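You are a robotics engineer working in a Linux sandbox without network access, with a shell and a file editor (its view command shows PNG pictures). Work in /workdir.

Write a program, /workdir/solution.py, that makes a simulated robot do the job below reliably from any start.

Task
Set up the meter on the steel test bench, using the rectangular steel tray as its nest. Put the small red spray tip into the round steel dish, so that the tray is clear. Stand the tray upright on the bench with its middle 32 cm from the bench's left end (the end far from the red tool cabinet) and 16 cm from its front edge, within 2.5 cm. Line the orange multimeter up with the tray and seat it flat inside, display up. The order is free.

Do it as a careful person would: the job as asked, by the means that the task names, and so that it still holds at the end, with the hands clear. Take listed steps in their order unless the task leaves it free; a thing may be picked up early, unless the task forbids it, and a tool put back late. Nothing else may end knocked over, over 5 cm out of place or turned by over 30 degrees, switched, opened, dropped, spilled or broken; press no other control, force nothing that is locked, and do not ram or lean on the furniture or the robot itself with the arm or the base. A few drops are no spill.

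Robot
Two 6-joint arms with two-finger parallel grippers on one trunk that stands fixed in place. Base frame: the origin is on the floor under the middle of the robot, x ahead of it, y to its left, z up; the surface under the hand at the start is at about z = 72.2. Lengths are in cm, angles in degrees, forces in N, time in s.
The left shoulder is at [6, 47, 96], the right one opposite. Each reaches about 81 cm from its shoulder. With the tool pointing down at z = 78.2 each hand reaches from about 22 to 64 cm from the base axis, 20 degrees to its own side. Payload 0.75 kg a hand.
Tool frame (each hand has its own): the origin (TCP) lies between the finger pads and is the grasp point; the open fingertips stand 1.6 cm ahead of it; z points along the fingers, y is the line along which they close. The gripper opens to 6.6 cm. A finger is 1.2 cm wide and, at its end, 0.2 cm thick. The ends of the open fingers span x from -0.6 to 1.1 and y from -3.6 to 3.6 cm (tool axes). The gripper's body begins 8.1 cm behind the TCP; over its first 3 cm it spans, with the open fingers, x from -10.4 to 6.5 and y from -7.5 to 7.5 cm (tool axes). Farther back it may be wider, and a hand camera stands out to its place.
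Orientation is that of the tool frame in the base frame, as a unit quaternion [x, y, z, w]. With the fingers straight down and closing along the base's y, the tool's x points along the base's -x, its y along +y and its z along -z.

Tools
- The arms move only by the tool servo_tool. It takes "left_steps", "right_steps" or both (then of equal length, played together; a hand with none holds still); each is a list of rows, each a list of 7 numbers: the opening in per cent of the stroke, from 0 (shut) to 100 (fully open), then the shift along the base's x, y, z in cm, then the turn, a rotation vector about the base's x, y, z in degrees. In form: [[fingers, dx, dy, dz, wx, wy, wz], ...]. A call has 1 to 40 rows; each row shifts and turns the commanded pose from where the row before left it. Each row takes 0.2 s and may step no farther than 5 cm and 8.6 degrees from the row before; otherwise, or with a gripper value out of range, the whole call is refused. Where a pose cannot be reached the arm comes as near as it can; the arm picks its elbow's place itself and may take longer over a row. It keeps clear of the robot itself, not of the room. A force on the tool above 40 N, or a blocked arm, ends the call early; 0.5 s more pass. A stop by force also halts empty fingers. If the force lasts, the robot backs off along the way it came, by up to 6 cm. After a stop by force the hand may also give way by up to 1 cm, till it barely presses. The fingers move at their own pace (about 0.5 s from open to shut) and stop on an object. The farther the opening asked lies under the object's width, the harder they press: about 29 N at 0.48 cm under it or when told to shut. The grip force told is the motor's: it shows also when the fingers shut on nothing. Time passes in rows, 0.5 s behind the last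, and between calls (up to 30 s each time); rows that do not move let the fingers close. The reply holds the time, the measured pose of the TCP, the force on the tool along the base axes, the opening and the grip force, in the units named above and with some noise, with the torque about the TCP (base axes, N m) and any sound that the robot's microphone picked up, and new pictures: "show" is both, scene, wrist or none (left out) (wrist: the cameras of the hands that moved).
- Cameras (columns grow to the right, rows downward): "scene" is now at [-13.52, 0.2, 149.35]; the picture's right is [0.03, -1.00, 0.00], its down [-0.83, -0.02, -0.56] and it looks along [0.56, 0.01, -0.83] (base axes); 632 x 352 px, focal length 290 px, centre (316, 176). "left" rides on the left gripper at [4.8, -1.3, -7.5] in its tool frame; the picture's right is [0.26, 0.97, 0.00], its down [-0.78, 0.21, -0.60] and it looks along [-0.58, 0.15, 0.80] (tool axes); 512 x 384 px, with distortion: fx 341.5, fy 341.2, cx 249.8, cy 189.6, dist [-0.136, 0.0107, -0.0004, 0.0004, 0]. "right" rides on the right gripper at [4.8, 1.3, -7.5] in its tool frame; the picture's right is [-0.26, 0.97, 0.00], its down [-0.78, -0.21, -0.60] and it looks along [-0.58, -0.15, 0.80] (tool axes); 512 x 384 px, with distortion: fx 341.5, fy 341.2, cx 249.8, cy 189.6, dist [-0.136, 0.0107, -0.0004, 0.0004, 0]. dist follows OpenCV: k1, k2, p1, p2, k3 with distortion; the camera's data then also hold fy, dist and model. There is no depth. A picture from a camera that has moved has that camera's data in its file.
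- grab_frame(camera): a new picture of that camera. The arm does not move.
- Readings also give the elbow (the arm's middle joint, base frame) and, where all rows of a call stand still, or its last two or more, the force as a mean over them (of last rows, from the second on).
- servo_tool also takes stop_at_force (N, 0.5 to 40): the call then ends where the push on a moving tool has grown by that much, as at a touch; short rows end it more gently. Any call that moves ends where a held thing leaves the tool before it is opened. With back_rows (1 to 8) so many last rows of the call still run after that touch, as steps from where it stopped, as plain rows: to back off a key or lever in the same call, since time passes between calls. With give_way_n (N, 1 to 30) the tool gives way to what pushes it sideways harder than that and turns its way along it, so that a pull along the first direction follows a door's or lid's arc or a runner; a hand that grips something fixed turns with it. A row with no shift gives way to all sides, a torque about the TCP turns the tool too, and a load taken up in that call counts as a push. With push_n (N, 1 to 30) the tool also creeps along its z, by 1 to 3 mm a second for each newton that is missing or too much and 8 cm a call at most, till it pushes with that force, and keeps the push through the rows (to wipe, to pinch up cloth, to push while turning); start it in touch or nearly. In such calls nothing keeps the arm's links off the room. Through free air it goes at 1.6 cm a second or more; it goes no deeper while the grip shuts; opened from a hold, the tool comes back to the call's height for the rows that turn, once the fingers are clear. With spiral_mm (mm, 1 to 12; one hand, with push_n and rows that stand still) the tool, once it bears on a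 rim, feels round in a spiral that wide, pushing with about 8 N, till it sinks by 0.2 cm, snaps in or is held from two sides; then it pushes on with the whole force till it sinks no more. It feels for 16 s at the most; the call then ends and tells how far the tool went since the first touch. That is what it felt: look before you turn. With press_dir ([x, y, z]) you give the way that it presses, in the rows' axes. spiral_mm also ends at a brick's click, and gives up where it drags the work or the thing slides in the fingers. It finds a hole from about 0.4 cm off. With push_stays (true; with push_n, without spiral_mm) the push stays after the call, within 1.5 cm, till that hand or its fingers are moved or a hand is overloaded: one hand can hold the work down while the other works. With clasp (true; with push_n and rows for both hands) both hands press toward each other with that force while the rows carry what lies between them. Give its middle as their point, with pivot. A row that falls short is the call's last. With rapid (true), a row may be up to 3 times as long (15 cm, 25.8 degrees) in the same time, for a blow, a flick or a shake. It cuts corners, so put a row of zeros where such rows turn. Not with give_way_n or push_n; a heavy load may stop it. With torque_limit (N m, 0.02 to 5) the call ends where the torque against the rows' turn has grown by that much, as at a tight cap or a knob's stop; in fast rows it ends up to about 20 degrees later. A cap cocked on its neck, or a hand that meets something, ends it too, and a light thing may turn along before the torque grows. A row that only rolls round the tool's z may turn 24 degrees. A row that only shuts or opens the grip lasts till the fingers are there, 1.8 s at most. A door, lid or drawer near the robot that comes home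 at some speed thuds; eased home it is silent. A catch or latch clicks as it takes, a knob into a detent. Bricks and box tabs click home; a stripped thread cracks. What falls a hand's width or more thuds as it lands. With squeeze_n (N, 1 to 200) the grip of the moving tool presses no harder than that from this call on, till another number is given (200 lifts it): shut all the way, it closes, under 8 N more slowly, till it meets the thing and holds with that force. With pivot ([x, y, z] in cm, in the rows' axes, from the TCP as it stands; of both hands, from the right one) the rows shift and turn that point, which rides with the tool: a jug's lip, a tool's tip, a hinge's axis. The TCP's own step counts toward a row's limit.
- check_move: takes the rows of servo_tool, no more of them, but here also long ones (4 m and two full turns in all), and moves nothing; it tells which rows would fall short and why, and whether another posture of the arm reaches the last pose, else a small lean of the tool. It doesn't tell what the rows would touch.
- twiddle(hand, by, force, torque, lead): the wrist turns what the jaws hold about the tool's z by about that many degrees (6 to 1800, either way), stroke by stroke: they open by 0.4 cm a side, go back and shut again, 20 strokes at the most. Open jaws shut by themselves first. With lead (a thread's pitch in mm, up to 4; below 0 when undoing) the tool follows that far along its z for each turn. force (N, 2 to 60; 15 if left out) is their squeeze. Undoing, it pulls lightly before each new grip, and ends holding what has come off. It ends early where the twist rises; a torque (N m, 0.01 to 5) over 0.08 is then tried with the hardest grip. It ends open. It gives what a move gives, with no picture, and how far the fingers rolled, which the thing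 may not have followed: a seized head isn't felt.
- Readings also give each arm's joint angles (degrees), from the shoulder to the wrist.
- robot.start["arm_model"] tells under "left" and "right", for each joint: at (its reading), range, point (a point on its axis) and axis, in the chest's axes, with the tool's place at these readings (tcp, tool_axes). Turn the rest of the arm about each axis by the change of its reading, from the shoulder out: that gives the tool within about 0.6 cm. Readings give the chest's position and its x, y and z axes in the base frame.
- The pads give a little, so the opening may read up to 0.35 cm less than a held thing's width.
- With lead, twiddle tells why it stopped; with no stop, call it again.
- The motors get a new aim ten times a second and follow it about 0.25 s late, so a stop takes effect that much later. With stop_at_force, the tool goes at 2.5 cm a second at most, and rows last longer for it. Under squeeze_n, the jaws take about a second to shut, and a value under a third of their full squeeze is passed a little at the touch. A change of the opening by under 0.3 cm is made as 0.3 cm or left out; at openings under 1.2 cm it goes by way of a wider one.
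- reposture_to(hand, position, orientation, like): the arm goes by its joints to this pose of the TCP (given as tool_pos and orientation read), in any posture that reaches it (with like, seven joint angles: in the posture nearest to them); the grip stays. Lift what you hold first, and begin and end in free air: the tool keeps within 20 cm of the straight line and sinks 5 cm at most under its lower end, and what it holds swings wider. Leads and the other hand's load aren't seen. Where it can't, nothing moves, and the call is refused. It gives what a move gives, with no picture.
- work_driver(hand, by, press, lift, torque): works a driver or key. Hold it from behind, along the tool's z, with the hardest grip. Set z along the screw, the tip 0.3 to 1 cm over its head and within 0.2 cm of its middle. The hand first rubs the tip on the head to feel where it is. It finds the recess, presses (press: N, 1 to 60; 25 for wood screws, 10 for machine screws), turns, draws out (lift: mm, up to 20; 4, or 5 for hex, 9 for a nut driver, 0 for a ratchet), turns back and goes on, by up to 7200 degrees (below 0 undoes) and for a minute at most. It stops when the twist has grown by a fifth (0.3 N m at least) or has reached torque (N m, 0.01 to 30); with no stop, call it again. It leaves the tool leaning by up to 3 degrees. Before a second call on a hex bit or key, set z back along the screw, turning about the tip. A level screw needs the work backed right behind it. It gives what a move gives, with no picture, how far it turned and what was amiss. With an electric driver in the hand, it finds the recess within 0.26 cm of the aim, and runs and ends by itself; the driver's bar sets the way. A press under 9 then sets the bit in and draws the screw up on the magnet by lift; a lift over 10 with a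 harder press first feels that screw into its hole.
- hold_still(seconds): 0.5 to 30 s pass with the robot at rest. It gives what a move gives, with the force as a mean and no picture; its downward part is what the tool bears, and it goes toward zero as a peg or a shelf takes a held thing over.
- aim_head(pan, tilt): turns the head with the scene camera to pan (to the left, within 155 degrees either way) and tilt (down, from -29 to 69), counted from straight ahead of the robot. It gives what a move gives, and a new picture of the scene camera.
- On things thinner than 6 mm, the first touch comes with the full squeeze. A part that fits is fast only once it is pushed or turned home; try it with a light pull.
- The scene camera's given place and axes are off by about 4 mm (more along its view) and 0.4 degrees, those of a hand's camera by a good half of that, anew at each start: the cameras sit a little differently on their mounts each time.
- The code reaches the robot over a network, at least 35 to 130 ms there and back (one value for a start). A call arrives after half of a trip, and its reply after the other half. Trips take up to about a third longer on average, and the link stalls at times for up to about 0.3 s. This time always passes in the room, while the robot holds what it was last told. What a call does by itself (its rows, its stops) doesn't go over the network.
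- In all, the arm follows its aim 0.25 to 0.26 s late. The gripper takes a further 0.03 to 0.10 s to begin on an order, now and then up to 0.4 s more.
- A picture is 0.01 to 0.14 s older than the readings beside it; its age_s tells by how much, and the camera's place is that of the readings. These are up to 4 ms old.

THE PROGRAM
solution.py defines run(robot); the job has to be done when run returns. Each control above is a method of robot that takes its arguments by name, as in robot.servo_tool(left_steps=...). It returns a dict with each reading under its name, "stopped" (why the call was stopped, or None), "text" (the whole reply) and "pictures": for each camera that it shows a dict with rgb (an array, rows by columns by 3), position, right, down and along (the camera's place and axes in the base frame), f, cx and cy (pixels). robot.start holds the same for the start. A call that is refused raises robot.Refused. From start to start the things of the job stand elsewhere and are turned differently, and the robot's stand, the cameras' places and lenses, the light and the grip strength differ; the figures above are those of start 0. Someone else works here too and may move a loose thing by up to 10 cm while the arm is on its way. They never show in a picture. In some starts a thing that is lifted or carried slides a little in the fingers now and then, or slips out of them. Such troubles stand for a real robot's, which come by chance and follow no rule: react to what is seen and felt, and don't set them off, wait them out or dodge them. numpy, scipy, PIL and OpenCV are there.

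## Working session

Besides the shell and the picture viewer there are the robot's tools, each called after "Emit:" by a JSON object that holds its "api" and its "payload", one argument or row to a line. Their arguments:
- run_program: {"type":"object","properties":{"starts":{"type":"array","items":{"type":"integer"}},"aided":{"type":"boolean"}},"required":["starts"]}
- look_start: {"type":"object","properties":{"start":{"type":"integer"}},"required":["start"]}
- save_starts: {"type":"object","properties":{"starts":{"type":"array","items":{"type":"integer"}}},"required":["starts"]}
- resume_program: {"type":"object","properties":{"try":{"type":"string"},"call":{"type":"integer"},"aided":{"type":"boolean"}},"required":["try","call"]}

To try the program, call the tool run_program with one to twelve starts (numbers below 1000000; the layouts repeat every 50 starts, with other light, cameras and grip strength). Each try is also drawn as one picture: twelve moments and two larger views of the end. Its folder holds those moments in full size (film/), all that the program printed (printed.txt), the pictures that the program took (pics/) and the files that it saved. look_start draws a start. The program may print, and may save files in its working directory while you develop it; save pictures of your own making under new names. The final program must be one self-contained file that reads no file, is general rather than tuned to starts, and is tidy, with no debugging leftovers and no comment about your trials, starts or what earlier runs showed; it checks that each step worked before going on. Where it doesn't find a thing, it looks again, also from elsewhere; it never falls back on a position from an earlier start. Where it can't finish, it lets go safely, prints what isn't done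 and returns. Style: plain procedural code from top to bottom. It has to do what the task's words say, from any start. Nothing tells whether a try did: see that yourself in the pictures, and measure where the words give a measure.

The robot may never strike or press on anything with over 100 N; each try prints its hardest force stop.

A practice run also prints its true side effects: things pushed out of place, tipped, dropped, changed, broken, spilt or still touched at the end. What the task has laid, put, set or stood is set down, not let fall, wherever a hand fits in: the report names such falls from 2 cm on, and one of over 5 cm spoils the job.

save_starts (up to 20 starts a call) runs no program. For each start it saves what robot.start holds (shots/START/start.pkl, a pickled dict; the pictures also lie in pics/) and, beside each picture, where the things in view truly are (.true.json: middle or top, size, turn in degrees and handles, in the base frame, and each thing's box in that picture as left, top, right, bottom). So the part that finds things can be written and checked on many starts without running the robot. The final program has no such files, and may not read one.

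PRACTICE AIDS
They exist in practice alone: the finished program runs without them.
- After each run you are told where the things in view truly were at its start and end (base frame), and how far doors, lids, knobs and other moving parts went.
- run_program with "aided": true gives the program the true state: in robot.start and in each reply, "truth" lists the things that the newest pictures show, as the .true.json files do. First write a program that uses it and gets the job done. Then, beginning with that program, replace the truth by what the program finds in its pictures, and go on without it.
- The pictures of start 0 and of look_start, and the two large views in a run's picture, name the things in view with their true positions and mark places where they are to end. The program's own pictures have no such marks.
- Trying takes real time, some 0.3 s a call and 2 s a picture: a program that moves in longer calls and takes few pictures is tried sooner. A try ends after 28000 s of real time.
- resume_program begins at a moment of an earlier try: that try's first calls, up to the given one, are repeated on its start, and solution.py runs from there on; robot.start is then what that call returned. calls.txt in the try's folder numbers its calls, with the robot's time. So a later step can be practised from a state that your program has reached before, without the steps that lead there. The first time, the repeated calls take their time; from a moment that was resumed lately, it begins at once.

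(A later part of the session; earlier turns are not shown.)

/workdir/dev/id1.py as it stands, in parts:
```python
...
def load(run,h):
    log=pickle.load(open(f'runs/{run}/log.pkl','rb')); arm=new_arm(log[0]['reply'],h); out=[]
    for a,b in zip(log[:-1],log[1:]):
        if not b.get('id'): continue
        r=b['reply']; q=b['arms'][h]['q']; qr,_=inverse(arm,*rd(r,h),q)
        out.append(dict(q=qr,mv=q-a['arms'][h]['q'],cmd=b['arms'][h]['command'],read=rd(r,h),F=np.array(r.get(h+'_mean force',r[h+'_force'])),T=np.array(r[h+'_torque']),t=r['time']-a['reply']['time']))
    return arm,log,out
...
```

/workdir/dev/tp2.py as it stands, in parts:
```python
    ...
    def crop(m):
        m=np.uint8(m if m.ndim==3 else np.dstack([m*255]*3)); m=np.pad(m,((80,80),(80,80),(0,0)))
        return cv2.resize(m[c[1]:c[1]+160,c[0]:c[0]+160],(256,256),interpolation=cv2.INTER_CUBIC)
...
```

View /workdir/viz/retries2.png

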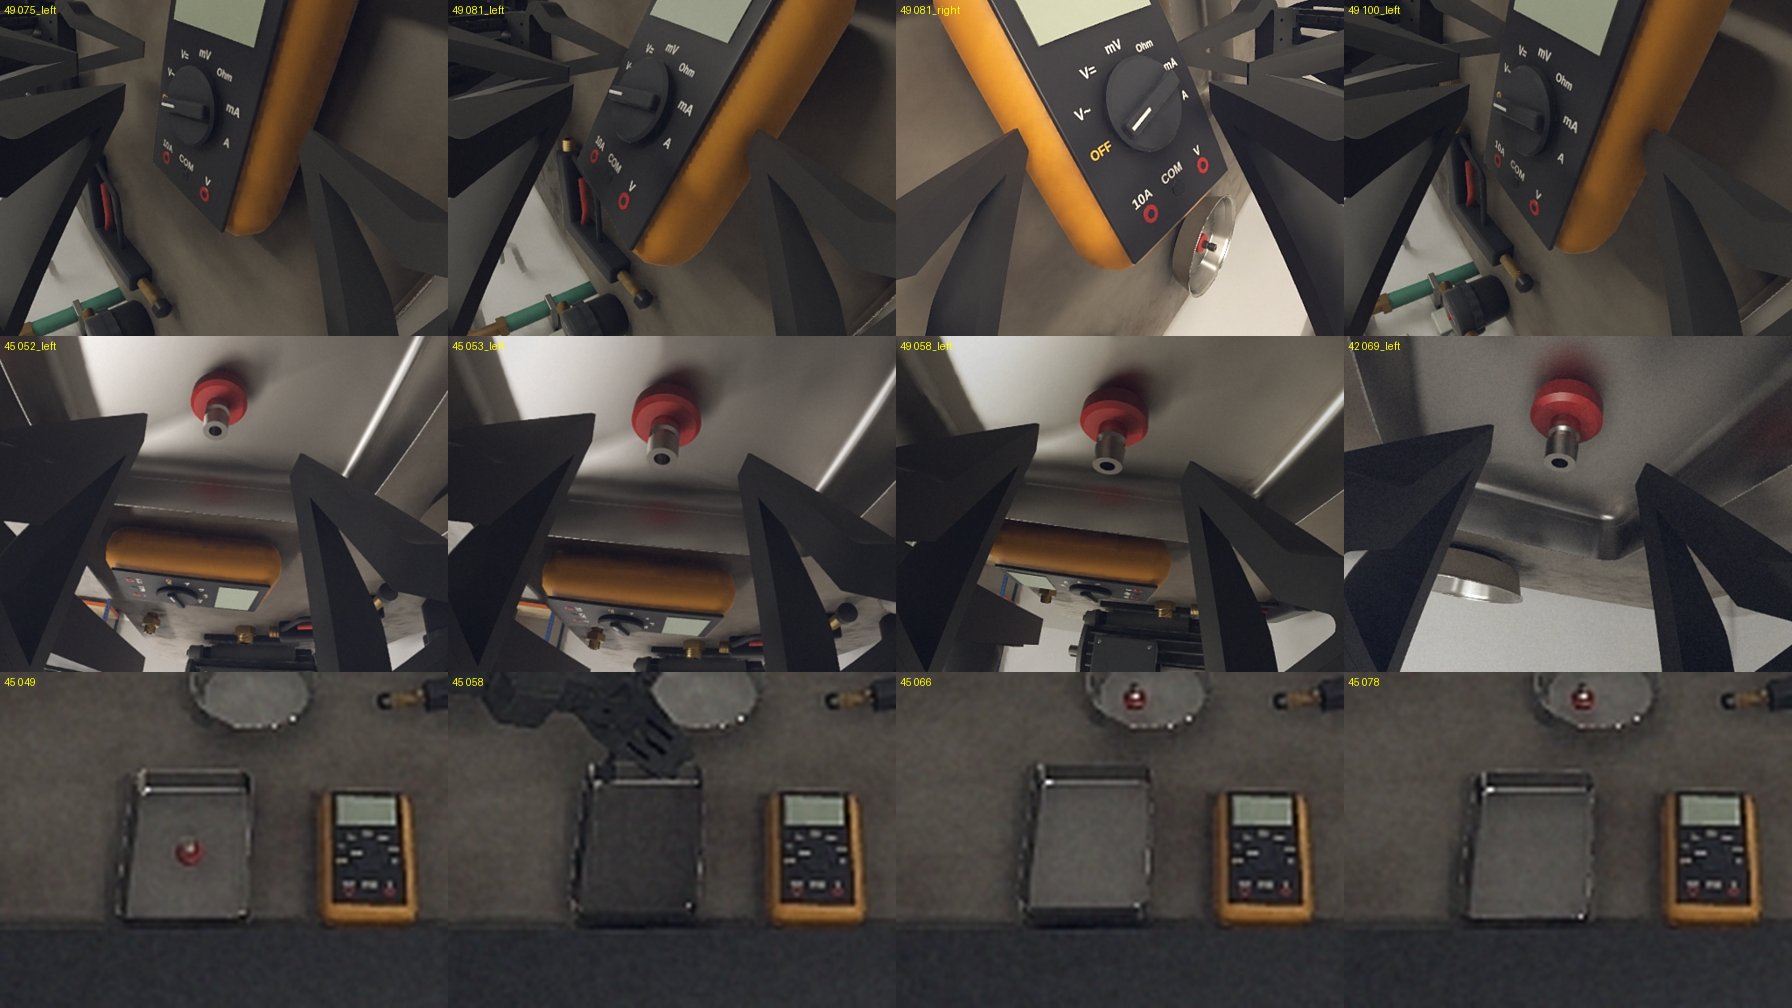

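```bash
cd /workdir; cat > /tmp/nudge.py <<'E'
import pickle, glob, numpy as np, re, sys
np.set_printoptions(precision=1,suppress=True,linewidth=200)
n=0;tot=0
for f in sorted(sum([glob.glob(f'runs/{r}_*/log.pkl') for r in sys.argv[1:]],[])):
    L=pickle.load(open(f,'rb'))
    # the tip step: left/right width in tip range while shut
    ks=[k for k,l in enumerate(L) if any(l['job'][h]['grip']==0 and 0.6<l['reply'][h+'_gripper_width']<3.4 for h in ('left','right'))]
    if not ks: continue
    tot+=1
    rows=[]
    for k in range(ks[0]-2,min(ks[-1]+5,len(L))):
        T={t['name']:t for t in L[k]['reply'].get('truth',[])}
        tr=T.get('steel drip tray'); tp=T.get('red spray tip')
        rows.append((k,tr and tr['centre'],tr and tr['tilt'],tp and tp['centre'],tp and tp['tilt'],L[k]['job']['left']['p'],L[k]['reply']['left_gripper_width'],list(L[k]['reply']['pictures']),np.array(L[k]['reply']['left_force'])))
    c=[np.array(r[1]) for r in rows if r[1]]
    if c and np.linalg.norm(c[0]-c[-1])>0.25:
        n+=1; print(f)
        for r in rows: print('  ',*r)
print(n,tot)
E
python3 /tmp/nudge.py 050 051 052 057 058
```

```text
runs/051_start300/log.pkl
   39 [31.1, 10.2, 73.9] 0 [31.1, 10.1, 74.0] 0 [30.5 10.1 77.4] 5.4 ['left'] [-8.6  9.2  6.1]
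   40 [31.1, 10.2, 73.9] 0 [31.1, 10.1, 74.0] 0 [30.4  9.2 75. ] 5.4 [] [-7.3 11.1  9.4]
   41 [31.8, 9.9, 73.9] 0 [31.4, 9.9, 74.1] 1 [30.4  9.  75. ] 2.63 [] [-10.8  10.    8.4]
   42 [31.8, 9.9, 73.9] 0 [31.4, 9.9, 77.9] 1 [30.4  9.1 78.8] 2.63 [] [  9.6 -10.6  -9.6]
   43 [31.8, 9.9, 73.9] 0 [43.8, 7.2, 78.1] 10 [42.8  6.  79. ] 2.63 ['scene'] [-11.4  10.7   6.7]
   44 [31.8, 9.9, 73.9] 0 [43.9, 6.4, 78.6] 9 [43.3  5.4 79.6] 2.63 ['scene'] [-8.5 13.   5.3]
   45 [31.8, 9.9, 73.9] 0 [54.2, 4.2, 78.8] 9 [53.3  2.9 79.7] 2.63 ['scene'] [-19.5  14.    4.2]
   46 [31.8, 9.9, 73.9] 0 [54.6, 4.1, 75.3] 10 [53.7  2.7 76.1] 2.63 [] [-16.1  12.4   7.3]
   47 [31.8, 9.9, 73.9] 0 [54.8, 4.1, 75.0] 0 [53.6  2.6 76. ] 4.03 [] [-9.7  8.2  5.8]
   48 [31.8, 9.9, 73.9] 0 [54.8, 4.1, 75.0] 0 [51.7  5.6 80.5] 4.03 ['left'] [ 18.4 -14.5  -7.9]
   49 [31.8, 9.9, 73.9] 0 [54.8, 4.1, 75.0] 0 [ 29.8  44.1 104.9] 6.61 [] [11.  -2.3  1.4]
   50 [31.8, 9.9, 73.9] 0 [54.8, 4.1, 75.0] 0 [ 29.7  44.1 104.9] 6.61 ['scene'] [10.3 -2.7  1.8]
runs/051_start311/log.pkl
   43 [37.7, 5.2, 73.9] 0 [37.7, 5.1, 74.0] 0 [38.5  6.6 77.4] 5.4 ['left'] [-11.   11.6   6.8]
   44 [37.8, 5.1, 73.9] 0 [37.8, 4.9, 74.0] 0 [38.6  5.  74.8] 5.4 [] [-9.8 13.8 10.3]
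   45 [38.3, 4.9, 73.9] 0 [38.0, 4.8, 74.1] 0 [38.5  4.8 74.8] 2.63 [] [-5.8  8.7  8.5]
   46 [38.3, 4.9, 73.9] 0 [37.7, 5.1, 77.5] 1 [38.2  5.1 78.2] 2.63 [] [ 12.1 -13.4 -10.4]
   47 [38.3, 4.9, 73.9] 0 [49.0, 4.6, 78.1] 8 [49.3  4.4 79.1] 2.63 ['scene'] [-11.4  15.7   5.3]
   48 [38.3, 4.9, 73.9] 0 [49.5, 4.3, 78.6] 8 [49.8  4.2 79.6] 2.63 ['scene'] [-13.7  14.8   4.4]
   49 [38.3, 4.9, 73.9] 0 [60.4, 3.6, 78.3] 8 [60.8  3.5 79.6] 2.63 ['scene'] [-27.4  22.5   5.4]
   50 [38.3, 4.9, 73.9] 0 [60.4, 3.6, 75.2] 8 [60.8  3.5 76.4] 2.63 [] [-23.1  18.3   9. ]
   51 [38.3, 4.9, 73.9] 0 [60.4, 3.5, 75.0] 0 [60.9  3.5 76.3] 4.03 [] [-23.1  20.    7.2]
   52 [38.3, 4.9, 73.9] 0 [60.4, 3.5, 75.0] 0 [58.1  5.8 80.6] 4.03 ['left'] [ 23.3 -18.9  -7.6]
   53 [38.3, 4.9, 73.9] 0 [60.4, 3.5, 75.0] 0 [ 29.9  43.9 104.8] 6.6 [] [13.4 -5.   3.4]
   54 [38.3, 4.9, 73.9] 0 [60.4, 3.5, 75.0] 0 [ 29.8  44.  104.8] 6.6 ['scene'] [13.3 -3.2  4.1]
runs/051_start315/log.pkl
   31 [35.8, 8.9, 73.9] 0 [35.8, 8.8, 74.0] 0 [34.8  9.8 77.6] 5.4 ['left'] [-8.1  8.5  6.7]
   32 [35.8, 8.8, 73.9] 0 [35.8, 8.8, 74.0] 0 [34.7  8.6 74.8] 5.38 [] [-7.7  9.5 10.2]
   33 [35.3, 8.9, 73.9] 0 [36.0, 8.7, 74.1] 0 [34.8  8.5 74.8] 2.62 [] [-1.8  5.2  8.4]
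   34 [35.3, 8.9, 73.9] 0 [35.6, 8.8, 77.7] 1 [34.5  8.6 78.5] 2.62 [] [ 5.4 -4.7 -9.4]
   35 [35.3, 8.9, 73.9] 0 [46.7, 9.5, 78.2] 0 [45.4  9.2 79. ] 2.62 ['scene'] [-10.2  11.4   4.6]
   36 [35.3, 8.9, 73.9] 0 [47.1, 9.5, 78.7] 1 [45.8  9.2 79.5] 2.62 ['scene'] [-7.   5.6 -3.2]
   37 [35.3, 8.9, 73.9] 0 [57.7, 10.1, 78.7] 1 [56.4  9.9 79.5] 2.62 ['scene'] [-18.6  12.3   2.9]
   38 [35.3, 8.9, 73.9] 0 [57.7, 10.3, 75.3] 0 [56.4 10.1 76.2] 2.62 [] [ 2.3 -2.   5.9]
   39 [35.3, 8.9, 73.9] 0 [57.7, 10.3, 75.0] 0 [56.4 10.1 76.1] 4.04 [] [ 0.9 -0.9  5.9]
   40 [35.3, 8.9, 73.9] 0 [57.7, 10.3, 75.0] 0 [54.1 11.9 81.2] 4.04 ['left'] [ 15.7 -11.7  -8.5]
   41 [35.3, 8.9, 73.9] 0 [57.7, 10.3, 75.0] 0 [ 29.9  44.  104.9] 6.6 [] [12.  -1.8  2.7]
   42 [35.3, 8.9, 73.9] 0 [57.7, 10.3, 75.0] 0 [ 29.9  44.  104.9] 6.6 ['scene'] [11.7 -3.2  2. ]
runs/052_start315/log.pkl
   31 [37.0, 9.6, 73.9] 0 [37.0, 9.6, 74.0] 0 [37.  11.  77.5] 5.4 ['left'] [-7.5  8.4  6.7]
   32 [37.0, 9.6, 73.9] 0 [37.0, 9.6, 74.0] 0 [37.   9.8 74.8] 5.38 [] [-7.5  8.9  9.8]
   33 [36.6, 9.6, 73.9] 0 [37.2, 9.4, 74.1] 0 [37.   9.7 74.8] 2.64 [] [-2.9  5.3  8.4]
   34 [36.6, 9.6, 73.9] 0 [37.1, 9.6, 77.8] 1 [36.9  9.8 78.5] 2.64 [] [ 11.9  -8.6 -10. ]
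   35 [36.6, 9.6, 73.9] 0 [47.2, 10.0, 78.1] 0 [47.  10.2 79. ] 2.62 ['scene'] [-11.   11.    3.3]
   36 [36.6, 9.6, 73.9] 0 [47.8, 10.0, 78.7] 1 [47.5 10.2 79.5] 2.62 ['scene'] [-11.4  10.9   3. ]
   37 [36.6, 9.6, 73.9] 0 [58.3, 10.3, 78.4] 0 [58.1 10.5 79.5] 2.62 ['scene'] [-19.2  13.4   3.3]
   38 [36.6, 9.6, 73.9] 0 [58.3, 10.4, 75.1] 0 [58.  10.6 76.2] 2.62 [] [ 2.8 -3.   5. ]
   39 [36.6, 9.6, 73.9] 0 [58.3, 10.4, 75.0] 0 [58.  10.6 76.2] 4.04 [] [-1.9  1.2  0.9]
   40 [36.6, 9.6, 73.9] 0 [58.3, 10.4, 75.0] 0 [55.6 12.3 81.1] 4.04 ['left'] [ 17.9 -13.1  -7.1]
   41 [36.6, 9.6, 73.9] 0 [58.3, 10.4, 75.0] 0 [ 29.9  44.  104.8] 6.6 [] [12.5 -3.1  2.3]
   42 [36.6, 9.6, 73.9] 0 [58.3, 10.4, 75.0] 0 [ 29.9  44.  104.8] 6.6 ['scene'] [11.7 -1.7  2.8]
runs/052_start319/log.pkl
   43 [37.1, 5.1, 73.9] 0 [37.1, 5.1, 74.0] 0 [36.8  6.  77.4] 5.36 ['left'] [-10.1  11.3   6.2]
   44 [37.2, 5.1, 73.9] 0 [37.1, 5.0, 74.0] 0 [36.6  4.6 75. ] 5.36 [] [-10.   13.4   9.9]
   45 [38.1, 4.8, 73.9] 0 [37.3, 4.8, 74.1] 1 [36.6  4.4 75. ] 2.63 [] [-8.8 10.1  6.7]
   46 [38.1, 4.8, 73.9] 0 [37.4, 5.0, 77.8] 1 [36.7  4.6 78.7] 2.63 [] [ 10.7 -13.  -10.1]
   47 [38.1, 4.8, 73.9] 0 [46.7, 3.8, 77.8] 8 [46.2  3.4 78.8] 2.63 ['scene'] [-9.3 15.1  4.7]
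   48 [38.1, 4.8, 73.9] 0 [47.4, 3.6, 78.3] 9 [46.9  3.2 79.5] 2.63 ['scene'] [-11.1  15.9   4.3]
   49 [38.1, 4.8, 73.9] 0 [57.9, 1.9, 78.2] 9 [57.3  1.6 79.5] 2.66 ['scene'] [-22.7  20.6   5. ]
   50 [38.1, 4.8, 73.9] 0 [58.0, 1.7, 75.3] 10 [57.4  1.3 76.5] 2.63 [] [-19.5  20.5   8.9]
   51 [38.1, 4.8, 73.9] 0 [58.0, 1.7, 75.0] 0 [57.3  1.3 76.1] 4.03 [] [-12.4  13.7   4.9]
   52 [38.1, 4.8, 73.9] 0 [57.9, 1.7, 75.0] 0 [54.6  3.6 80.9] 4.03 ['left'] [ 20.1 -18.1  -7.3]
   53 [38.1, 4.8, 73.9] 0 [57.9, 1.7, 75.0] 0 [ 29.7  43.8 104.5] 6.59 [] [12.2 -3.6  3.9]
   54 [38.1, 4.8, 73.9] 0 [57.9, 1.7, 75.0] 0 [ 29.7  43.8 104.5] 6.59 ['scene'] [10.3 -3.   2.8]
runs/057_start328/log.pkl
   47 [42.1, 4.7, 73.9] 0 [42.0, 4.6, 74.0] 0 [42.2  6.  77.4] 5.4 ['left'] [-12.5  12.4   5.9]
   48 [42.1, 4.6, 73.9] 0 [42.1, 4.6, 74.0] 0 [42.2  4.7 74.9] 5.4 [] [-12.1  12.9   8.4]
   49 [42.7, 4.5, 73.9] 0 [42.1, 4.4, 74.1] 0 [42.1  4.6 74.9] 2.63 [] [-11.   10.1   5.9]
   50 [42.7, 4.5, 73.9] 0 [42.1, 4.7, 77.9] 1 [42.1  4.8 78.7] 2.63 [] [ 8.6 -9.  -8.8]
   51 [42.7, 4.5, 73.9] 0 [53.4, 9.0, 78.3] 9 [53.2  9.2 79. ] 2.63 ['scene'] [-14.2   8.7   6. ]
   52 [42.7, 4.5, 73.9] 0 [53.8, 9.2, 78.7] 9 [53.6  9.5 79.4] 2.63 ['scene'] [-3.   0.3 -8.8]
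   53 [42.7, 4.5, 73.9] 0 [63.6, 12.9, 78.8] 9 [63.3 13.3 79.5] 2.63 ['scene'] [-23.9  10.7   4.5]
   54 [42.7, 4.5, 73.9] 0 [63.6, 13.1, 75.4] 9 [63.4 13.4 76.2] 2.63 [] [-21.3   9.9   7.2]
   55 [42.7, 4.5, 73.9] 0 [63.7, 13.0, 75.0] 0 [63.5 13.4 76.2] 4.03 [] [-5.8  2.1  4.6]
   56 [42.7, 4.5, 73.9] 0 [63.7, 13.0, 75.0] 0 [61. 16. 81.] 4.03 ['left'] [ 20.7 -10.6  -6.9]
   57 [42.7, 4.5, 73.9] 0 [63.7, 13.0, 75.0] 0 [ 29.8  44.  104.7] 6.59 [] [12.5 -2.9  4.5]
   58 [42.7, 4.5, 73.9] 0 [63.7, 13.0, 75.0] 0 [ 29.8  44.  104.7] 6.59 ['scene'] [10.7 -2.5  3.9]
runs/057_start331/log.pkl
   31 [42.2, 5.0, 73.9] 0 [42.2, 4.9, 74.0] 0 [ 29.7  44.  104.9] 6.56 ['right'] [ 7.3 -1.6 -0.2]
   32 [42.3, 5.1, 73.9] 0 [42.3, 5.0, 74.0] 0 [ 29.7  44.  104.9] 6.56 [] [ 6.3 -1.9 -0.5]
   33 [42.6, 4.9, 73.9] 0 [42.4, 4.9, 74.1] 0 [ 29.7  44.  104.9] 6.56 [] [ 6.1 -1.4 -0.1]
   34 [42.6, 4.9, 73.9] 0 [42.3, 4.5, 77.5] 1 [ 29.7  44.  104.9] 6.56 [] [ 5.7 -1.1 -0.1]
   35 [42.6, 4.9, 73.9] 0 [52.5, -1.1, 78.1] 9 [ 29.7  44.  104.9] 6.56 ['scene'] [ 6.5 -0.9 -0.8]
   36 [42.6, 4.9, 73.9] 0 [52.8, -1.5, 78.4] 9 [ 29.7  44.  104.9] 6.56 ['scene'] [ 5.2 -0.7 -0.3]
   37 [42.6, 4.9, 73.9] 0 [61.9, -6.7, 78.7] 9 [ 29.7  44.  104.9] 6.56 ['scene'] [ 4.8 -0.7  0.1]
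   38 [42.6, 4.9, 73.9] 0 [62.0, -6.7, 75.3] 9 [ 29.7  44.  104.9] 6.56 [] [ 5.4 -1.4 -0.3]
   39 [42.6, 4.9, 73.9] 0 [62.1, -6.6, 75.0] 0 [ 29.7  44.  105. ] 6.56 [] [ 5.  -0.8 -1. ]
   40 [42.6, 4.9, 73.9] 0 [62.1, -6.6, 75.0] 0 [ 29.7  44.  105. ] 6.56 ['right'] [ 5.  -1.2 -0.3]
   41 [42.6, 4.9, 73.9] 0 [62.1, -6.6, 75.0] 0 [ 29.7  44.  105. ] 6.56 [] [ 4.2 -0.8  0. ]
   42 [42.6, 4.9, 73.9] 0 [62.1, -6.6, 75.0] 0 [ 29.7  44.  105. ] 6.56 ['scene'] [ 4.3 -0.8 -0.5]
runs/058_start338/log.pkl
   43 [37.1, 9.9, 73.9] 0 [37.1, 9.8, 74.0] 0 [37.2 11.2 77.4] 5.37 ['left'] [-8.5  7.3  5.7]
   44 [37.2, 9.8, 73.9] 0 [37.2, 9.7, 74.0] 0 [37.2 10.  75. ] 5.39 [] [-9.2  8.7  7.3]
   45 [38.4, 9.6, 73.9] 0 [37.3, 9.5, 74.1] 1 [37.2  9.9 75. ] 2.66 [] [-8.8  7.7  8. ]
   46 [38.4, 9.6, 73.9] 0 [37.1, 9.7, 77.8] 1 [37.  10.1 78.6] 2.66 [] [ 9.2 -7.8 -9.1]
   47 [38.4, 9.6, 73.9] 0 [45.5, 8.9, 78.1] 0 [45.   9.2 78.9] 2.66 ['scene'] [-6.6  8.9  4.3]
   48 [38.4, 9.6, 73.9] 0 [45.9, 8.7, 78.6] 1 [45.5  9.  79.5] 2.66 ['scene'] [-7.5  6.7 -2.3]
   49 [38.4, 9.6, 73.9] 0 [56.5, 7.8, 78.4] 1 [56.   8.1 79.5] 2.64 ['scene'] [-18.1  12.8   3.8]
   50 [38.4, 9.6, 73.9] 0 [56.3, 8.0, 75.1] 1 [55.9  8.2 76.1] 2.64 [] [-14.6  11.    6.2]
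   51 [38.4, 9.6, 73.9] 0 [56.4, 8.0, 75.0] 0 [55.9  8.3 76.1] 4.05 [] [ 9.1 -6.4 -0.9]
   52 [38.4, 9.6, 73.9] 0 [56.3, 8.0, 75.0] 0 [53.7 10.  81.3] 4.05 ['left'] [ 8.7 -7.  -6.9]
   53 [38.4, 9.6, 73.9] 0 [56.3, 8.0, 75.0] 0 [ 30.   43.9 104.9] 6.6 [] [ 9.8 -3.1  1. ]
   54 [38.4, 9.6, 73.9] 0 [56.3, 8.0, 75.0] 0 [ 30.   43.9 104.8] 6.6 ['scene'] [ 8.2 -2.6  1. ]
runs/058_start351/log.pkl
   23 [47.5, 5.2, 73.9] 0 [47.5, 5.1, 74.0] 0 [47.   6.  77.5] 5.4 ['left'] [-14.7  13.7   5.4]
   24 [47.5, 5.1, 73.9] 0 [47.5, 5.1, 74.0] 0 [47.2  4.8 74.9] 5.4 [] [-14.8  13.9   7.8]
   25 [48.0, 5.2, 73.9] 0 [47.7, 5.0, 74.1] 1 [47.2  4.7 74.9] 2.64 [] [-9.8  8.7  6.7]
   26 [48.0, 5.2, 73.9] 0 [47.5, 5.1, 77.6] 2 [47.   4.8 78.4] 2.64 [] [ 12.2 -11.1  -8.2]
   27 [48.0, 5.2, 73.9] 0 [56.5, 10.2, 78.1] 9 [56.1  9.9 79. ] 2.64 ['scene'] [-16.2  12.9   6.2]
   28 [48.0, 5.2, 73.9] 0 [57.0, 10.5, 78.4] 9 [56.5 10.2 79.3] 2.64 ['scene'] [-5.9  4.6 -5.6]
   29 [48.0, 5.2, 73.9] 0 [66.0, 15.8, 78.9] 9 [65.5 15.5 79.8] 2.64 ['scene'] [-27.1  12.6   4.2]
   30 [48.0, 5.2, 73.9] 0 [66.3, 15.9, 75.3] 9 [65.9 15.5 76.2] 2.64 [] [-25.2  11.9   8.1]
   31 [48.0, 5.2, 73.9] 0 [66.4, 15.9, 75.0] 0 [65.8 15.5 76.2] 4.02 [] [ 2.6 -1.6 -0.4]
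   32 [48.0, 5.2, 73.9] 0 [66.4, 15.9, 75.0] 0 [62.6 17.4 80.9] 4.02 ['left'] [ 22.7 -12.4  -7.6]
   33 [48.0, 5.2, 73.9] 0 [66.4, 15.9, 75.0] 0 [ 29.7  43.8 105.1] 6.6 [] [13.7 -2.5  4.5]
   34 [48.0, 5.2, 73.9] 0 [66.4, 15.9, 75.0] 0 [ 29.7  43.8 105.1] 6.6 ['scene'] [10.4 -2.3  2.9]
9 60
```

Emit:
{"api": "run_program", "payload": {
  "starts": [70041,81305,92216,103427,214538,325649,436701,547812,658923,769034,870145,981256]
}}

```text
start 70041: the program ran to its end; ended at 177 s after 65 calls; force stops 0; side effects: none; picture: runs/060_start70041/film.png
truly, at the start (base frame, cm): red spray tip middle [47.0, 19.8, 74.0], turned -90.0 degrees; parts dish top [65.3, 8.3, 73.6], turned -90.0 degrees; steel drip tray middle [47.0, 19.8, 73.9], turned -90.0 degrees; the steel test bench top [52.0, 10.0, 72.2], turned -90.0 degrees; orange multimeter middle [37.6, -14.1, 75.0], turned -120.0 degrees; drip tray top [47.0, 19.8, 72.6], turned -90.0 degrees; steel parts dish middle [65.3, 8.3, 74.3], turned -90.0 degrees; brass hose nipple middle [37.0, -41.2, 73.9], turned -50.0 degrees
truly, at the end (base frame, cm): red spray tip middle [65.1, 10.4, 75.0], turned -48.0 degrees; parts dish top [65.3, 8.3, 73.6], turned -90.0 degrees; steel drip tray middle [47.3, 4.9, 73.9], turned -89.0 degrees; the steel test bench top [52.0, 10.0, 72.2], turned -90.0 degrees; orange multimeter middle [47.3, 5.1, 75.4], turned -91.0 degrees; brass hose nipple middle [37.0, -41.2, 73.9], turned -50.0 degrees; motor shaft middle [42.8, -64.4, 83.5], turned to 0.0 degrees (shut 0.0, open 360.0); brass hose union middle [51.0, -41.6, 73.7], turned -110.0 degrees
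truly, parts that move: motor shaft turns from 0 (shut) to 360 (open) degrees: 0 at the start, 0 to 0 on the way, 0 at the end
Done.

start 81305: the program ran to its end; ended at 259 s after 88 calls; force stops 0; side effects: none; picture: runs/060_start81305/film.png
truly, at the start (base frame, cm): red spray tip middle [34.4, 17.0, 74.0], turned -90.0 degrees; parts dish top [58.9, 5.2, 73.6], turned 108.0 degrees; steel drip tray middle [34.4, 17.0, 73.9], turned -90.0 degrees; the steel test bench top [42.0, 10.0, 72.2], turned -90.0 degrees; orange multimeter middle [31.2, -22.1, 75.0], turned -180.0 degrees; drip tray top [34.4, 17.0, 72.6], turned -90.0 degrees; steel parts dish middle [58.9, 5.2, 74.3], turned 108.0 degrees; black spray gun middle [47.7, -28.7, 73.8], turned -80.0 degrees; black filter housing middle [64.4, -23.3, 76.6], turned -90.0 degrees; brass hose nipple middle [27.0, -41.2, 73.9], turned -50.0 degrees
truly, at the end (base frame, cm): red spray tip middle [59.1, 5.3, 75.0], turned -44.0 degrees; parts dish top [58.9, 5.2, 73.6], turned 108.0 degrees; steel drip tray middle [36.8, 4.8, 73.9], turned -90.0 degrees; the steel test bench top [42.0, 10.0, 72.2], turned -90.0 degrees; orange multimeter middle [36.6, 4.9, 75.4], turned 89.0 degrees; brass hose nipple middle [27.0, -41.2, 73.9], turned -50.0 degrees; motor shaft middle [32.8, -64.4, 83.5], turned to 0.0 degrees (shut 0.0, open 360.0); brass hose union middle [38.4, -44.4, 73.7], turned -110.0 degrees; black spray gun middle [47.7, -28.7, 73.8], turned -80.0 degrees
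truly, parts that move: motor shaft turns from 0 (shut) to 360 (open) degrees: 0 at the start, 0 to 0 on the way, 0 at the end
Done.

start 92216: the program ran to its end; ended at 202 s after 73 calls; force stops 0; side effects: none; picture: runs/060_start92216/film.png
truly, at the start (base frame, cm): red spray tip middle [37.0, 17.2, 74.0], turned -90.0 degrees; parts dish top [55.1, -4.9, 73.6], turned 87.0 degrees; steel drip tray middle [37.0, 17.2, 73.9], turned -90.0 degrees; the steel test bench top [42.0, 15.0, 72.2], turned -90.0 degrees; orange multimeter middle [32.2, -8.9, 75.0], turned 12.0 degrees; drip tray top [37.0, 17.2, 72.6], turned -90.0 degrees; steel parts dish middle [55.1, -4.9, 74.3], turned 87.0 degrees; brass hose nipple middle [27.0, -36.2, 73.9], turned -50.0 degrees
truly, at the end (base frame, cm): red spray tip middle [55.2, -4.2, 75.0], turned -97.0 degrees; parts dish top [55.1, -4.9, 73.6], turned 87.0 degrees; steel drip tray middle [36.9, 9.8, 73.9], turned -91.0 degrees; the steel test bench top [42.0, 15.0, 72.2], turned -90.0 degrees; orange multimeter middle [36.9, 9.9, 75.4], turned 89.0 degrees; motor shaft middle [32.8, -59.4, 83.5], turned to 0.0 degrees (shut 0.0, open 360.0); brass hose nipple middle [27.0, -36.2, 73.9], turned -50.0 degrees; brass hose union middle [41.0, -44.2, 73.7], turned -110.0 degrees; black spray gun middle [50.3, -28.5, 73.8], turned -80.0 degrees
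truly, parts that move: motor shaft turns from 0 (shut) to 360 (open) degrees: 0 at the start, 0 to 0 on the way, 0 at the end
Done.

start 103427: the program ran to its end; ended at 195 s after 69 calls; force stops 0; side effects: none; picture: runs/060_start103427/film.png
truly, at the start (base frame, cm): red spray tip middle [40.2, 22.0, 74.0], turned -90.0 degrees; parts dish top [57.6, 4.4, 73.6], turned -21.0 degrees; steel drip tray middle [40.2, 22.0, 73.9], turned -90.0 degrees; the steel test bench top [42.0, 15.0, 72.2], turned -90.0 degrees; orange multimeter middle [31.0, -15.5, 75.0], turned -113.0 degrees; drip tray top [40.2, 22.0, 72.6], turned -90.0 degrees; brass hose nipple middle [27.0, -36.2, 73.9], turned -50.0 degrees; steel parts dish middle [57.6, 4.4, 74.3], turned -21.0 degrees; black spray gun middle [53.5, -23.7, 73.8], turned -80.0 degrees; brass hose union middle [44.2, -39.4, 73.7], turned -110.0 degrees
truly, at the end (base frame, cm): red spray tip middle [57.9, 4.7, 75.0], turned -32.0 degrees; parts dish top [57.6, 4.4, 73.6], turned -21.0 degrees; steel drip tray middle [36.5, 10.1, 73.9], turned -89.0 degrees; the steel test bench top [42.0, 15.0, 72.2], turned -90.0 degrees; orange multimeter middle [36.5, 10.1, 75.4], turned -89.0 degrees; motor shaft middle [32.8, -59.4, 83.5], turned to 0.0 degrees (shut 0.0, open 360.0); brass hose nipple middle [27.0, -36.2, 73.9], turned -50.0 degrees; brass hose union middle [44.2, -39.4, 73.7], turned -110.0 degrees
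truly, parts that move: motor shaft turns from 0 (shut) to 360 (open) degrees: 0 at the start, 0 to 0 on the way, 0 at the end
Done.

start 214538: the program ran to its end; ended at 240 s after 81 calls; force stops 0; side effects: none; picture: runs/060_start214538/film.png
truly, at the start (base frame, cm): red spray tip middle [37.0, 27.1, 74.0], turned -90.0 degrees; parts dish top [55.6, 7.8, 73.6], turned -171.0 degrees; steel drip tray middle [37.0, 27.1, 73.9], turned -90.0 degrees; the steel test bench top [42.0, 15.0, 72.2], turned -90.0 degrees; orange multimeter middle [34.0, -6.8, 75.0], turned -1.0 degrees; drip tray top [37.0, 27.1, 72.6], turned -90.0 degrees; steel parts dish middle [55.6, 7.8, 74.3], turned -171.0 degrees; black spray gun middle [50.3, -18.6, 73.8], turned -80.0 degrees
truly, at the end (base frame, cm): red spray tip middle [56.1, 8.4, 75.0], turned -31.0 degrees; parts dish top [55.6, 7.8, 73.6], turned -171.0 degrees; steel drip tray middle [37.1, 10.2, 73.9], turned -90.0 degrees; the steel test bench top [42.0, 15.0, 72.2], turned -90.0 degrees; orange multimeter middle [37.2, 10.2, 75.4], turned -90.0 degrees; motor shaft middle [32.8, -59.4, 83.5], turned to 0.0 degrees (shut 0.0, open 360.0); brass hose nipple middle [27.0, -36.2, 73.9], turned -50.0 degrees; brass hose union middle [41.0, -34.3, 73.7], turned -110.0 degrees
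truly, parts that move: motor shaft turns from 0 (shut) to 360 (open) degrees: 0 at the start, 0 to 0 on the way, 0 at the end
Done.

start 325649: the program ran to its end; ended at 204 s after 68 calls; force stops 0; side effects: none; picture: runs/060_start325649/film.png
truly, at the start (base frame, cm): red spray tip middle [40.0, 22.0, 74.0], turned -90.0 degrees; parts dish top [60.0, 7.0, 73.6], turned -90.0 degrees; steel drip tray middle [40.0, 22.0, 73.9], turned -90.0 degrees; the steel test bench top [37.0, 15.0, 72.2], turned -90.0 degrees; orange multimeter middle [33.9, -7.7, 75.0], turned 31.0 degrees; drip tray top [40.0, 22.0, 72.6], turned -90.0 degrees; drive isolator middle [68.6, -11.1, 120.9], turned to 0.0 degrees (shut 0.0, open 90.0); steel parts dish middle [60.0, 7.0, 74.3], turned -90.0 degrees; black spray gun middle [53.3, -23.7, 73.8], turned -80.0 degrees; brass hose nipple middle [22.0, -36.2, 73.9], turned -50.0 degrees; brass hose union middle [44.0, -39.4, 73.7], turned -110.0 degrees; black filter housing middle [70.0, -18.3, 76.6], turned -90.0 degrees
truly, at the end (base frame, cm): red spray tip middle [60.5, 6.8, 75.0], turned -40.0 degrees; parts dish top [60.0, 7.0, 73.6], turned -90.0 degrees; steel drip tray middle [32.2, 9.9, 73.9], turned -90.0 degrees; the steel test bench top [37.0, 15.0, 72.2], turned -90.0 degrees; orange multimeter middle [32.1, 10.1, 75.4], turned 89.0 degrees; motor shaft middle [27.8, -59.4, 83.5], turned to 0.0 degrees (shut 0.0, open 360.0); brass hose nipple middle [22.0, -36.2, 73.9], turned -50.0 degrees; brass hose union middle [44.0, -39.4, 73.7], turned -110.0 degrees; speed dial of the drive middle [67.5, -59.6, 113.9], turned to 0.0 degrees (shut 0.0, open 240.0)
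truly, parts that move: drive isolator turns from 0 (shut) to 90 (open) degrees: 0 at the start, 0 to 0 on the way, 0 at the end; motor shaft turns from 0 (shut) to 360 (open) degrees: 0 at the start, 0 to 0 on the way, 0 at the end; speed dial of the drive turns from 0 (shut) to 240 (open) degrees: 0 at the start, 0 to 0 on the way, 0 at the end
Done.

start 436701: the program ran to its end; ended at 192 s after 71 calls; force stops 0; side effects: none; picture: runs/060_start436701/film.png
truly, at the start (base frame, cm): red spray tip middle [47.0, 20.5, 74.0], turned -90.0 degrees; parts dish top [67.1, 14.0, 73.6], turned -113.0 degrees; steel drip tray middle [47.0, 20.5, 73.9], turned -90.0 degrees; the steel test bench top [52.0, 10.0, 72.2], turned -90.0 degrees; orange multimeter middle [38.0, -13.0, 75.0], turned 77.0 degrees; drip tray top [47.0, 20.5, 72.6], turned -90.0 degrees; steel parts dish middle [67.1, 14.0, 74.3], turned -113.0 degrees; brass hose nipple middle [37.0, -41.2, 73.9], turned -50.0 degrees
truly, at the end (base frame, cm): red spray tip middle [66.0, 14.8, 75.0], turned -40.0 degrees; parts dish top [67.1, 14.0, 73.6], turned -113.0 degrees; steel drip tray middle [47.0, 4.9, 73.9], turned -89.0 degrees; the steel test bench top [52.0, 10.0, 72.2], turned -90.0 degrees; orange multimeter middle [47.0, 5.1, 75.4], turned 92.0 degrees; brass hose nipple middle [37.0, -41.2, 73.9], turned -50.0 degrees; motor shaft middle [42.8, -64.4, 83.5], turned to 0.0 degrees (shut 0.0, open 360.0); brass hose union middle [51.0, -40.9, 73.7], turned -110.0 degrees
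truly, parts that move: motor shaft turns from 0 (shut) to 360 (open) degrees: 0 at the start, 0 to 0 on the way, 0 at the end
Done.

start 547812: the program ran to its end; ended at 287 s after 104 calls; force stops 1, the hardest at 40 N; side effects: none; picture: runs/060_start547812/film.png
truly, at the start (base frame, cm): red spray tip middle [37.0, 13.0, 74.0], turned -90.0 degrees; parts dish top [58.1, 1.1, 73.6], turned 2.0 degrees; steel drip tray middle [37.0, 13.0, 73.9], turned -90.0 degrees; the steel test bench top [42.0, 10.0, 72.2], turned -90.0 degrees; orange multimeter middle [31.3, -26.7, 75.0], turned -158.0 degrees; drip tray top [37.0, 13.0, 72.6], turned -90.0 degrees; steel parts dish middle [58.1, 1.1, 74.3], turned 2.0 degrees
truly, at the end (base frame, cm): red spray tip middle [56.6, 2.6, 75.0], turned -30.0 degrees; parts dish top [58.1, 1.1, 73.6], turned 2.0 degrees; steel drip tray middle [37.0, 4.7, 73.9], turned -90.0 degrees; the steel test bench top [42.0, 10.0, 72.2], turned -90.0 degrees; orange multimeter middle [37.0, 4.7, 75.4], turned -91.0 degrees; brass hose nipple middle [27.0, -41.2, 73.9], turned -50.0 degrees; motor shaft middle [32.8, -64.4, 83.5], turned to 0.0 degrees (shut 0.0, open 360.0); brass hose union middle [41.0, -48.3, 73.7], turned -110.0 degrees; black spray gun middle [50.3, -32.6, 73.8], turned -80.0 degrees
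truly, parts that move: motor shaft turns from 0 (shut) to 360 (open) degrees: 0 at the start, 0 to 0 on the way, 0 at the end
Stopped: stopped in row 6 (left hand): the force on the tool passed its limit at 40 N (the readings are from after the stop); the commanded pose is now the measured one
Done.

start 658923: the program ran to its end; ended at 176 s after 65 calls; force stops 0; side effects: none; picture: runs/060_start658923/film.png
truly, at the start (base frame, cm): red spray tip middle [41.3, 22.0, 74.0], turned -90.0 degrees; parts dish top [56.1, 4.8, 73.6], turned -170.0 degrees; steel drip tray middle [41.3, 22.0, 73.9], turned -90.0 degrees; the steel test bench top [42.0, 15.0, 72.2], turned -90.0 degrees; orange multimeter middle [32.2, -11.9, 75.0], turned -128.0 degrees; drip tray top [41.3, 22.0, 72.6], turned -90.0 degrees; steel parts dish middle [56.1, 4.8, 74.3], turned -170.0 degrees; brass hose nipple middle [27.0, -36.2, 73.9], turned -50.0 degrees; black spray gun middle [54.6, -23.7, 73.8], turned -80.0 degrees; brass hose union middle [45.3, -39.4, 73.7], turned -110.0 degrees; black filter housing middle [71.3, -18.3, 76.6], turned -90.0 degrees
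truly, at the end (base frame, cm): red spray tip middle [56.5, 4.8, 75.0], turned -47.0 degrees; parts dish top [56.1, 4.8, 73.6], turned -170.0 degrees; steel drip tray middle [36.5, 9.9, 73.9], turned -90.0 degrees; the steel test bench top [42.0, 15.0, 72.2], turned -90.0 degrees; orange multimeter middle [36.4, 9.9, 75.4], turned -90.0 degrees; motor shaft middle [32.8, -59.4, 83.5], turned to 0.0 degrees (shut 0.0, open 360.0); brass hose nipple middle [27.0, -36.2, 73.9], turned -50.0 degrees; brass hose union middle [45.3, -39.4, 73.7], turned -110.0 degrees
truly, parts that move: motor shaft turns from 0 (shut) to 360 (open) degrees: 0 at the start, 0 to 0 on the way, 0 at the end
Done.

start 769034: the program ran to its end; ended at 209 s after 73 calls; force stops 0; side effects: none; picture: runs/060_start769034/film.png
truly, at the start (base frame, cm): red spray tip middle [37.0, 19.4, 74.0], turned -90.0 degrees; parts dish top [58.3, 8.3, 73.6], turned -13.0 degrees; steel drip tray middle [37.0, 19.4, 73.9], turned -90.0 degrees; the steel test bench top [42.0, 10.0, 72.2], turned -90.0 degrees; orange multimeter middle [28.8, -11.8, 75.0], turned 41.0 degrees; drip tray top [37.0, 19.4, 72.6], turned -90.0 degrees; steel parts dish middle [58.3, 8.3, 74.3], turned -13.0 degrees
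truly, at the end (base frame, cm): red spray tip middle [58.8, 8.3, 75.0], turned -11.0 degrees; parts dish top [58.3, 8.3, 73.6], turned -13.0 degrees; steel drip tray middle [36.8, 4.8, 73.9], turned -90.0 degrees; the steel test bench top [42.0, 10.0, 72.2], turned -90.0 degrees; orange multimeter middle [36.7, 4.8, 75.4], turned 89.0 degrees; brass hose nipple middle [27.0, -41.2, 73.9], turned -50.0 degrees; motor shaft middle [32.8, -64.4, 83.5], turned to 0.0 degrees (shut 0.0, open 360.0); brass hose union middle [41.0, -42.0, 73.7], turned -110.0 degrees; black spray gun middle [50.3, -26.3, 73.8], turned -80.0 degrees
truly, parts that move: motor shaft turns from 0 (shut) to 360 (open) degrees: 0 at the start, 0 to 0 on the way, 0 at the end
Done.

start 870145: the program ran to its end; ended at 177 s after 64 calls; force stops 0; side effects: none; picture: runs/060_start870145/film.png
truly, at the start (base frame, cm): red spray tip middle [35.2, 22.0, 74.0], turned -90.0 degrees; parts dish top [53.7, 3.0, 73.6], turned 83.0 degrees; steel drip tray middle [35.2, 22.0, 73.9], turned -90.0 degrees; the steel test bench top [37.0, 15.0, 72.2], turned -90.0 degrees; orange multimeter middle [27.9, -14.5, 75.0], turned -157.0 degrees; drip tray top [35.2, 22.0, 72.6], turned -90.0 degrees; steel parts dish middle [53.7, 3.0, 74.3], turned 83.0 degrees
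truly, at the end (base frame, cm): red spray tip middle [53.9, 3.6, 75.0], turned -76.0 degrees; parts dish top [53.7, 3.0, 73.6], turned 83.0 degrees; steel drip tray middle [31.6, 10.0, 73.9], turned -90.0 degrees; the steel test bench top [37.0, 15.0, 72.2], turned -90.0 degrees; orange multimeter middle [31.7, 9.9, 75.4], turned -90.0 degrees; motor shaft middle [27.8, -59.4, 83.5], turned to 0.0 degrees (shut 0.0, open 360.0); brass hose nipple middle [22.0, -36.2, 73.9], turned -50.0 degrees; brass hose union middle [39.2, -39.4, 73.7], turned -110.0 degrees; black spray gun middle [48.5, -23.7, 73.8], turned -80.0 degrees
truly, parts that move: motor shaft turns from 0 (shut) to 360 (open) degrees: 0 at the start, 0 to 0 on the way, 0 at the end
Done.

start 981256: the program ran to its end; ended at 172 s after 64 calls; force stops 0; side effects: none; picture: runs/060_start981256/film.png
truly, at the start (base frame, cm): red spray tip middle [40.6, 17.0, 74.0], turned -90.0 degrees; parts dish top [60.6, 2.0, 73.6], turned -90.0 degrees; steel drip tray middle [40.6, 17.0, 73.9], turned -90.0 degrees; the steel test bench top [37.0, 10.0, 72.2], turned -90.0 degrees; orange multimeter middle [31.6, -20.8, 75.0], turned -36.0 degrees; drip tray top [40.6, 17.0, 72.6], turned -90.0 degrees; steel parts dish middle [60.6, 2.0, 74.3], turned -90.0 degrees; black spray gun middle [53.9, -28.7, 73.8], turned -80.0 degrees; brass hose nipple middle [22.0, -41.2, 73.9], turned -50.0 degrees
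truly, at the end (base frame, cm): red spray tip middle [58.9, 3.3, 75.0], turned -25.0 degrees; parts dish top [60.6, 2.0, 73.6], turned -90.0 degrees; steel drip tray middle [31.6, 4.9, 73.9], turned -89.0 degrees; the steel test bench top [37.0, 10.0, 72.2], turned -90.0 degrees; orange multimeter middle [31.6, 5.0, 75.4], turned -89.0 degrees; brass hose nipple middle [22.0, -41.2, 73.9], turned -50.0 degrees; motor shaft middle [27.8, -64.4, 83.5], turned to 0.0 degrees (shut 0.0, open 360.0); brass hose union middle [44.6, -44.4, 73.7], turned -110.0 degrees; black spray gun middle [53.9, -28.7, 73.8], turned -80.0 degrees
truly, parts that move: motor shaft turns from 0 (shut) to 360 (open) degrees: 0 at the start, 0 to 0 on the way, 0 at the end
Done.
```

```bash
cd /workdir; python3 - <<'E'
from PIL import Image, ImageDraw
import glob
S=[70041,81305,92216,103427,214538,325649,436701,547812,658923,769034,870145,981256]
W=Image.new('RGB',(6*300,2*225))
for i,s in enumerate(S):
    L=[l.split() for l in open(f'runs/060_start{s}/calls.txt')]
    idx=[k for k,l in enumerate(L) if 'aim_head' in l]
    print(s,[b-a-1 for a,b in zip(idx,idx[1:]+[len(L)])],{l[3] for l in L})
    sc=sorted(glob.glob(f'runs/060_start{s}/pics/*scene*.png'))[-1]
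    a=Image.open(sc).convert('RGB').crop((220,85,400,220)).resize((300,225),Image.LANCZOS)
    ImageDraw.Draw(a).text((4,4),str(s),fill=(255,255,0)); W.paste(a,(i%6*300,i//6*225))
W.save('viz/final_ends2.png')
fs=sorted(glob.glob('runs/060_start547812/pics/*.png')); print([f.split('/')[-1][:-4] for f in fs])
E
sed -n 50,104p runs/060_start547812/calls.txt | tr '\n' ';'
```

```text
70041 [7, 7, 9, 13, 19, 0, 2] {'servo_tool', 'aim_head'}
81305 [7, 7, 7, 7, 7, 9, 13, 19, 2] {'servo_tool', 'aim_head'}
92216 [7, 7, 7, 9, 13, 20, 2] {'servo_tool', 'aim_head'}
103427 [3, 7, 7, 9, 13, 20, 2] {'servo_tool', 'aim_head'}
214538 [7, 7, 7, 7, 9, 13, 20, 2] {'servo_tool', 'aim_head'}
325649 [3, 7, 7, 9, 13, 19, 2] {'servo_tool', 'aim_head'}
436701 [9, 9, 11, 13, 20, 2] {'servo_tool', 'aim_head'}
547812 [7, 7, 7, 7, 7, 9, 13, 15, 19, 2] {'servo_tool', 'aim_head', 'reposture_to'}
658923 [7, 7, 9, 13, 20, 2] {'servo_tool', 'aim_head'}
769034 [7, 7, 7, 9, 13, 20, 2] {'servo_tool', 'aim_head'}
870145 [7, 7, 9, 13, 19, 2] {'servo_tool', 'aim_head'}
981256 [7, 7, 9, 13, 19, 2] {'servo_tool', 'aim_head'}
['000_left', '000_right', '000_scene', '002_scene', '003_right', '005_right', '005_scene', '012_scene', '013_right', '015_right', '015_scene', '023_scene', '024_right', '026_right', '026_scene', '034_scene', '035_right', '037_right', '037_scene', '045_scene', '046_right', '048_right', '048_scene', '055_scene', '056_left', '057_left', '067_scene', '068_left', '069_left', '071_left', '075_scene', '076_scene', '077_scene', '080_left', '083_scene', '084_left', '084_right', '085_left', '085_right', '087_left', '087_right', '093_left', '093_right', '101_scene', '102_left', '102_right', '103_left', '103_right', '105_left', '105_right', '111_left', '111_right', '116_left', '116_right', '117_left',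 '117_right', '124_scene', '125_left']
50 155.9 s servo_tool;51 159.6 s servo_tool;52 160.7 s aim_head;53 167.7 s servo_tool;54 171.5 s servo_tool;55 172.8 s servo_tool;56 174.6 s servo_tool;57 176.2 s servo_tool;58 177.8 s servo_tool;59 180.2 s servo_tool;60 181.8 s servo_tool;61 184.1 s servo_tool;62 186.3 s servo_tool;63 188.7 s servo_tool;64 190.1 s servo_tool;65 194.3 s servo_tool;66 195.3 s aim_head;67 203.4 s servo_tool;68 209.1 s servo_tool;69 211.1 s servo_tool;70 212.7 s servo_tool;71 213.8 s servo_tool;72 215.0 s servo_tool;73 215.9 s servo_tool;74 216.9 s servo_tool;75 219.5 s servo_tool;76 221.7 s servo_tool;77 222.8 s servo_tool;78 224.4 s servo_tool;79 228.6 s servo_tool;80 229.4 s reposture_to;81 230.2 s reposture_to;82 231.2 s aim_head;83 239.7 s servo_tool;84 244.9 s servo_tool;85 246.7 s servo_tool;86 248.3 s servo_tool;87 249.4 s servo_tool;88 250.8 s servo_tool;89 251.8 s servo_tool;90 252.7 s servo_tool;91 255.1 s servo_tool;92 257.4 s servo_tool;93 259.4 s servo_tool;94 261.4 s servo_tool;95 263.4 s servo_tool;96 266.0 s servo_tool;97 267.8 s servo_tool;98 268.9 s servo_tool;99 270.1 s servo_tool;100 271.6 s servo_tool;101 275.9 s servo_tool;102 276.9 s aim_head;103 283.3 s servo_tool;104 287.0 s servo_tool;
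```

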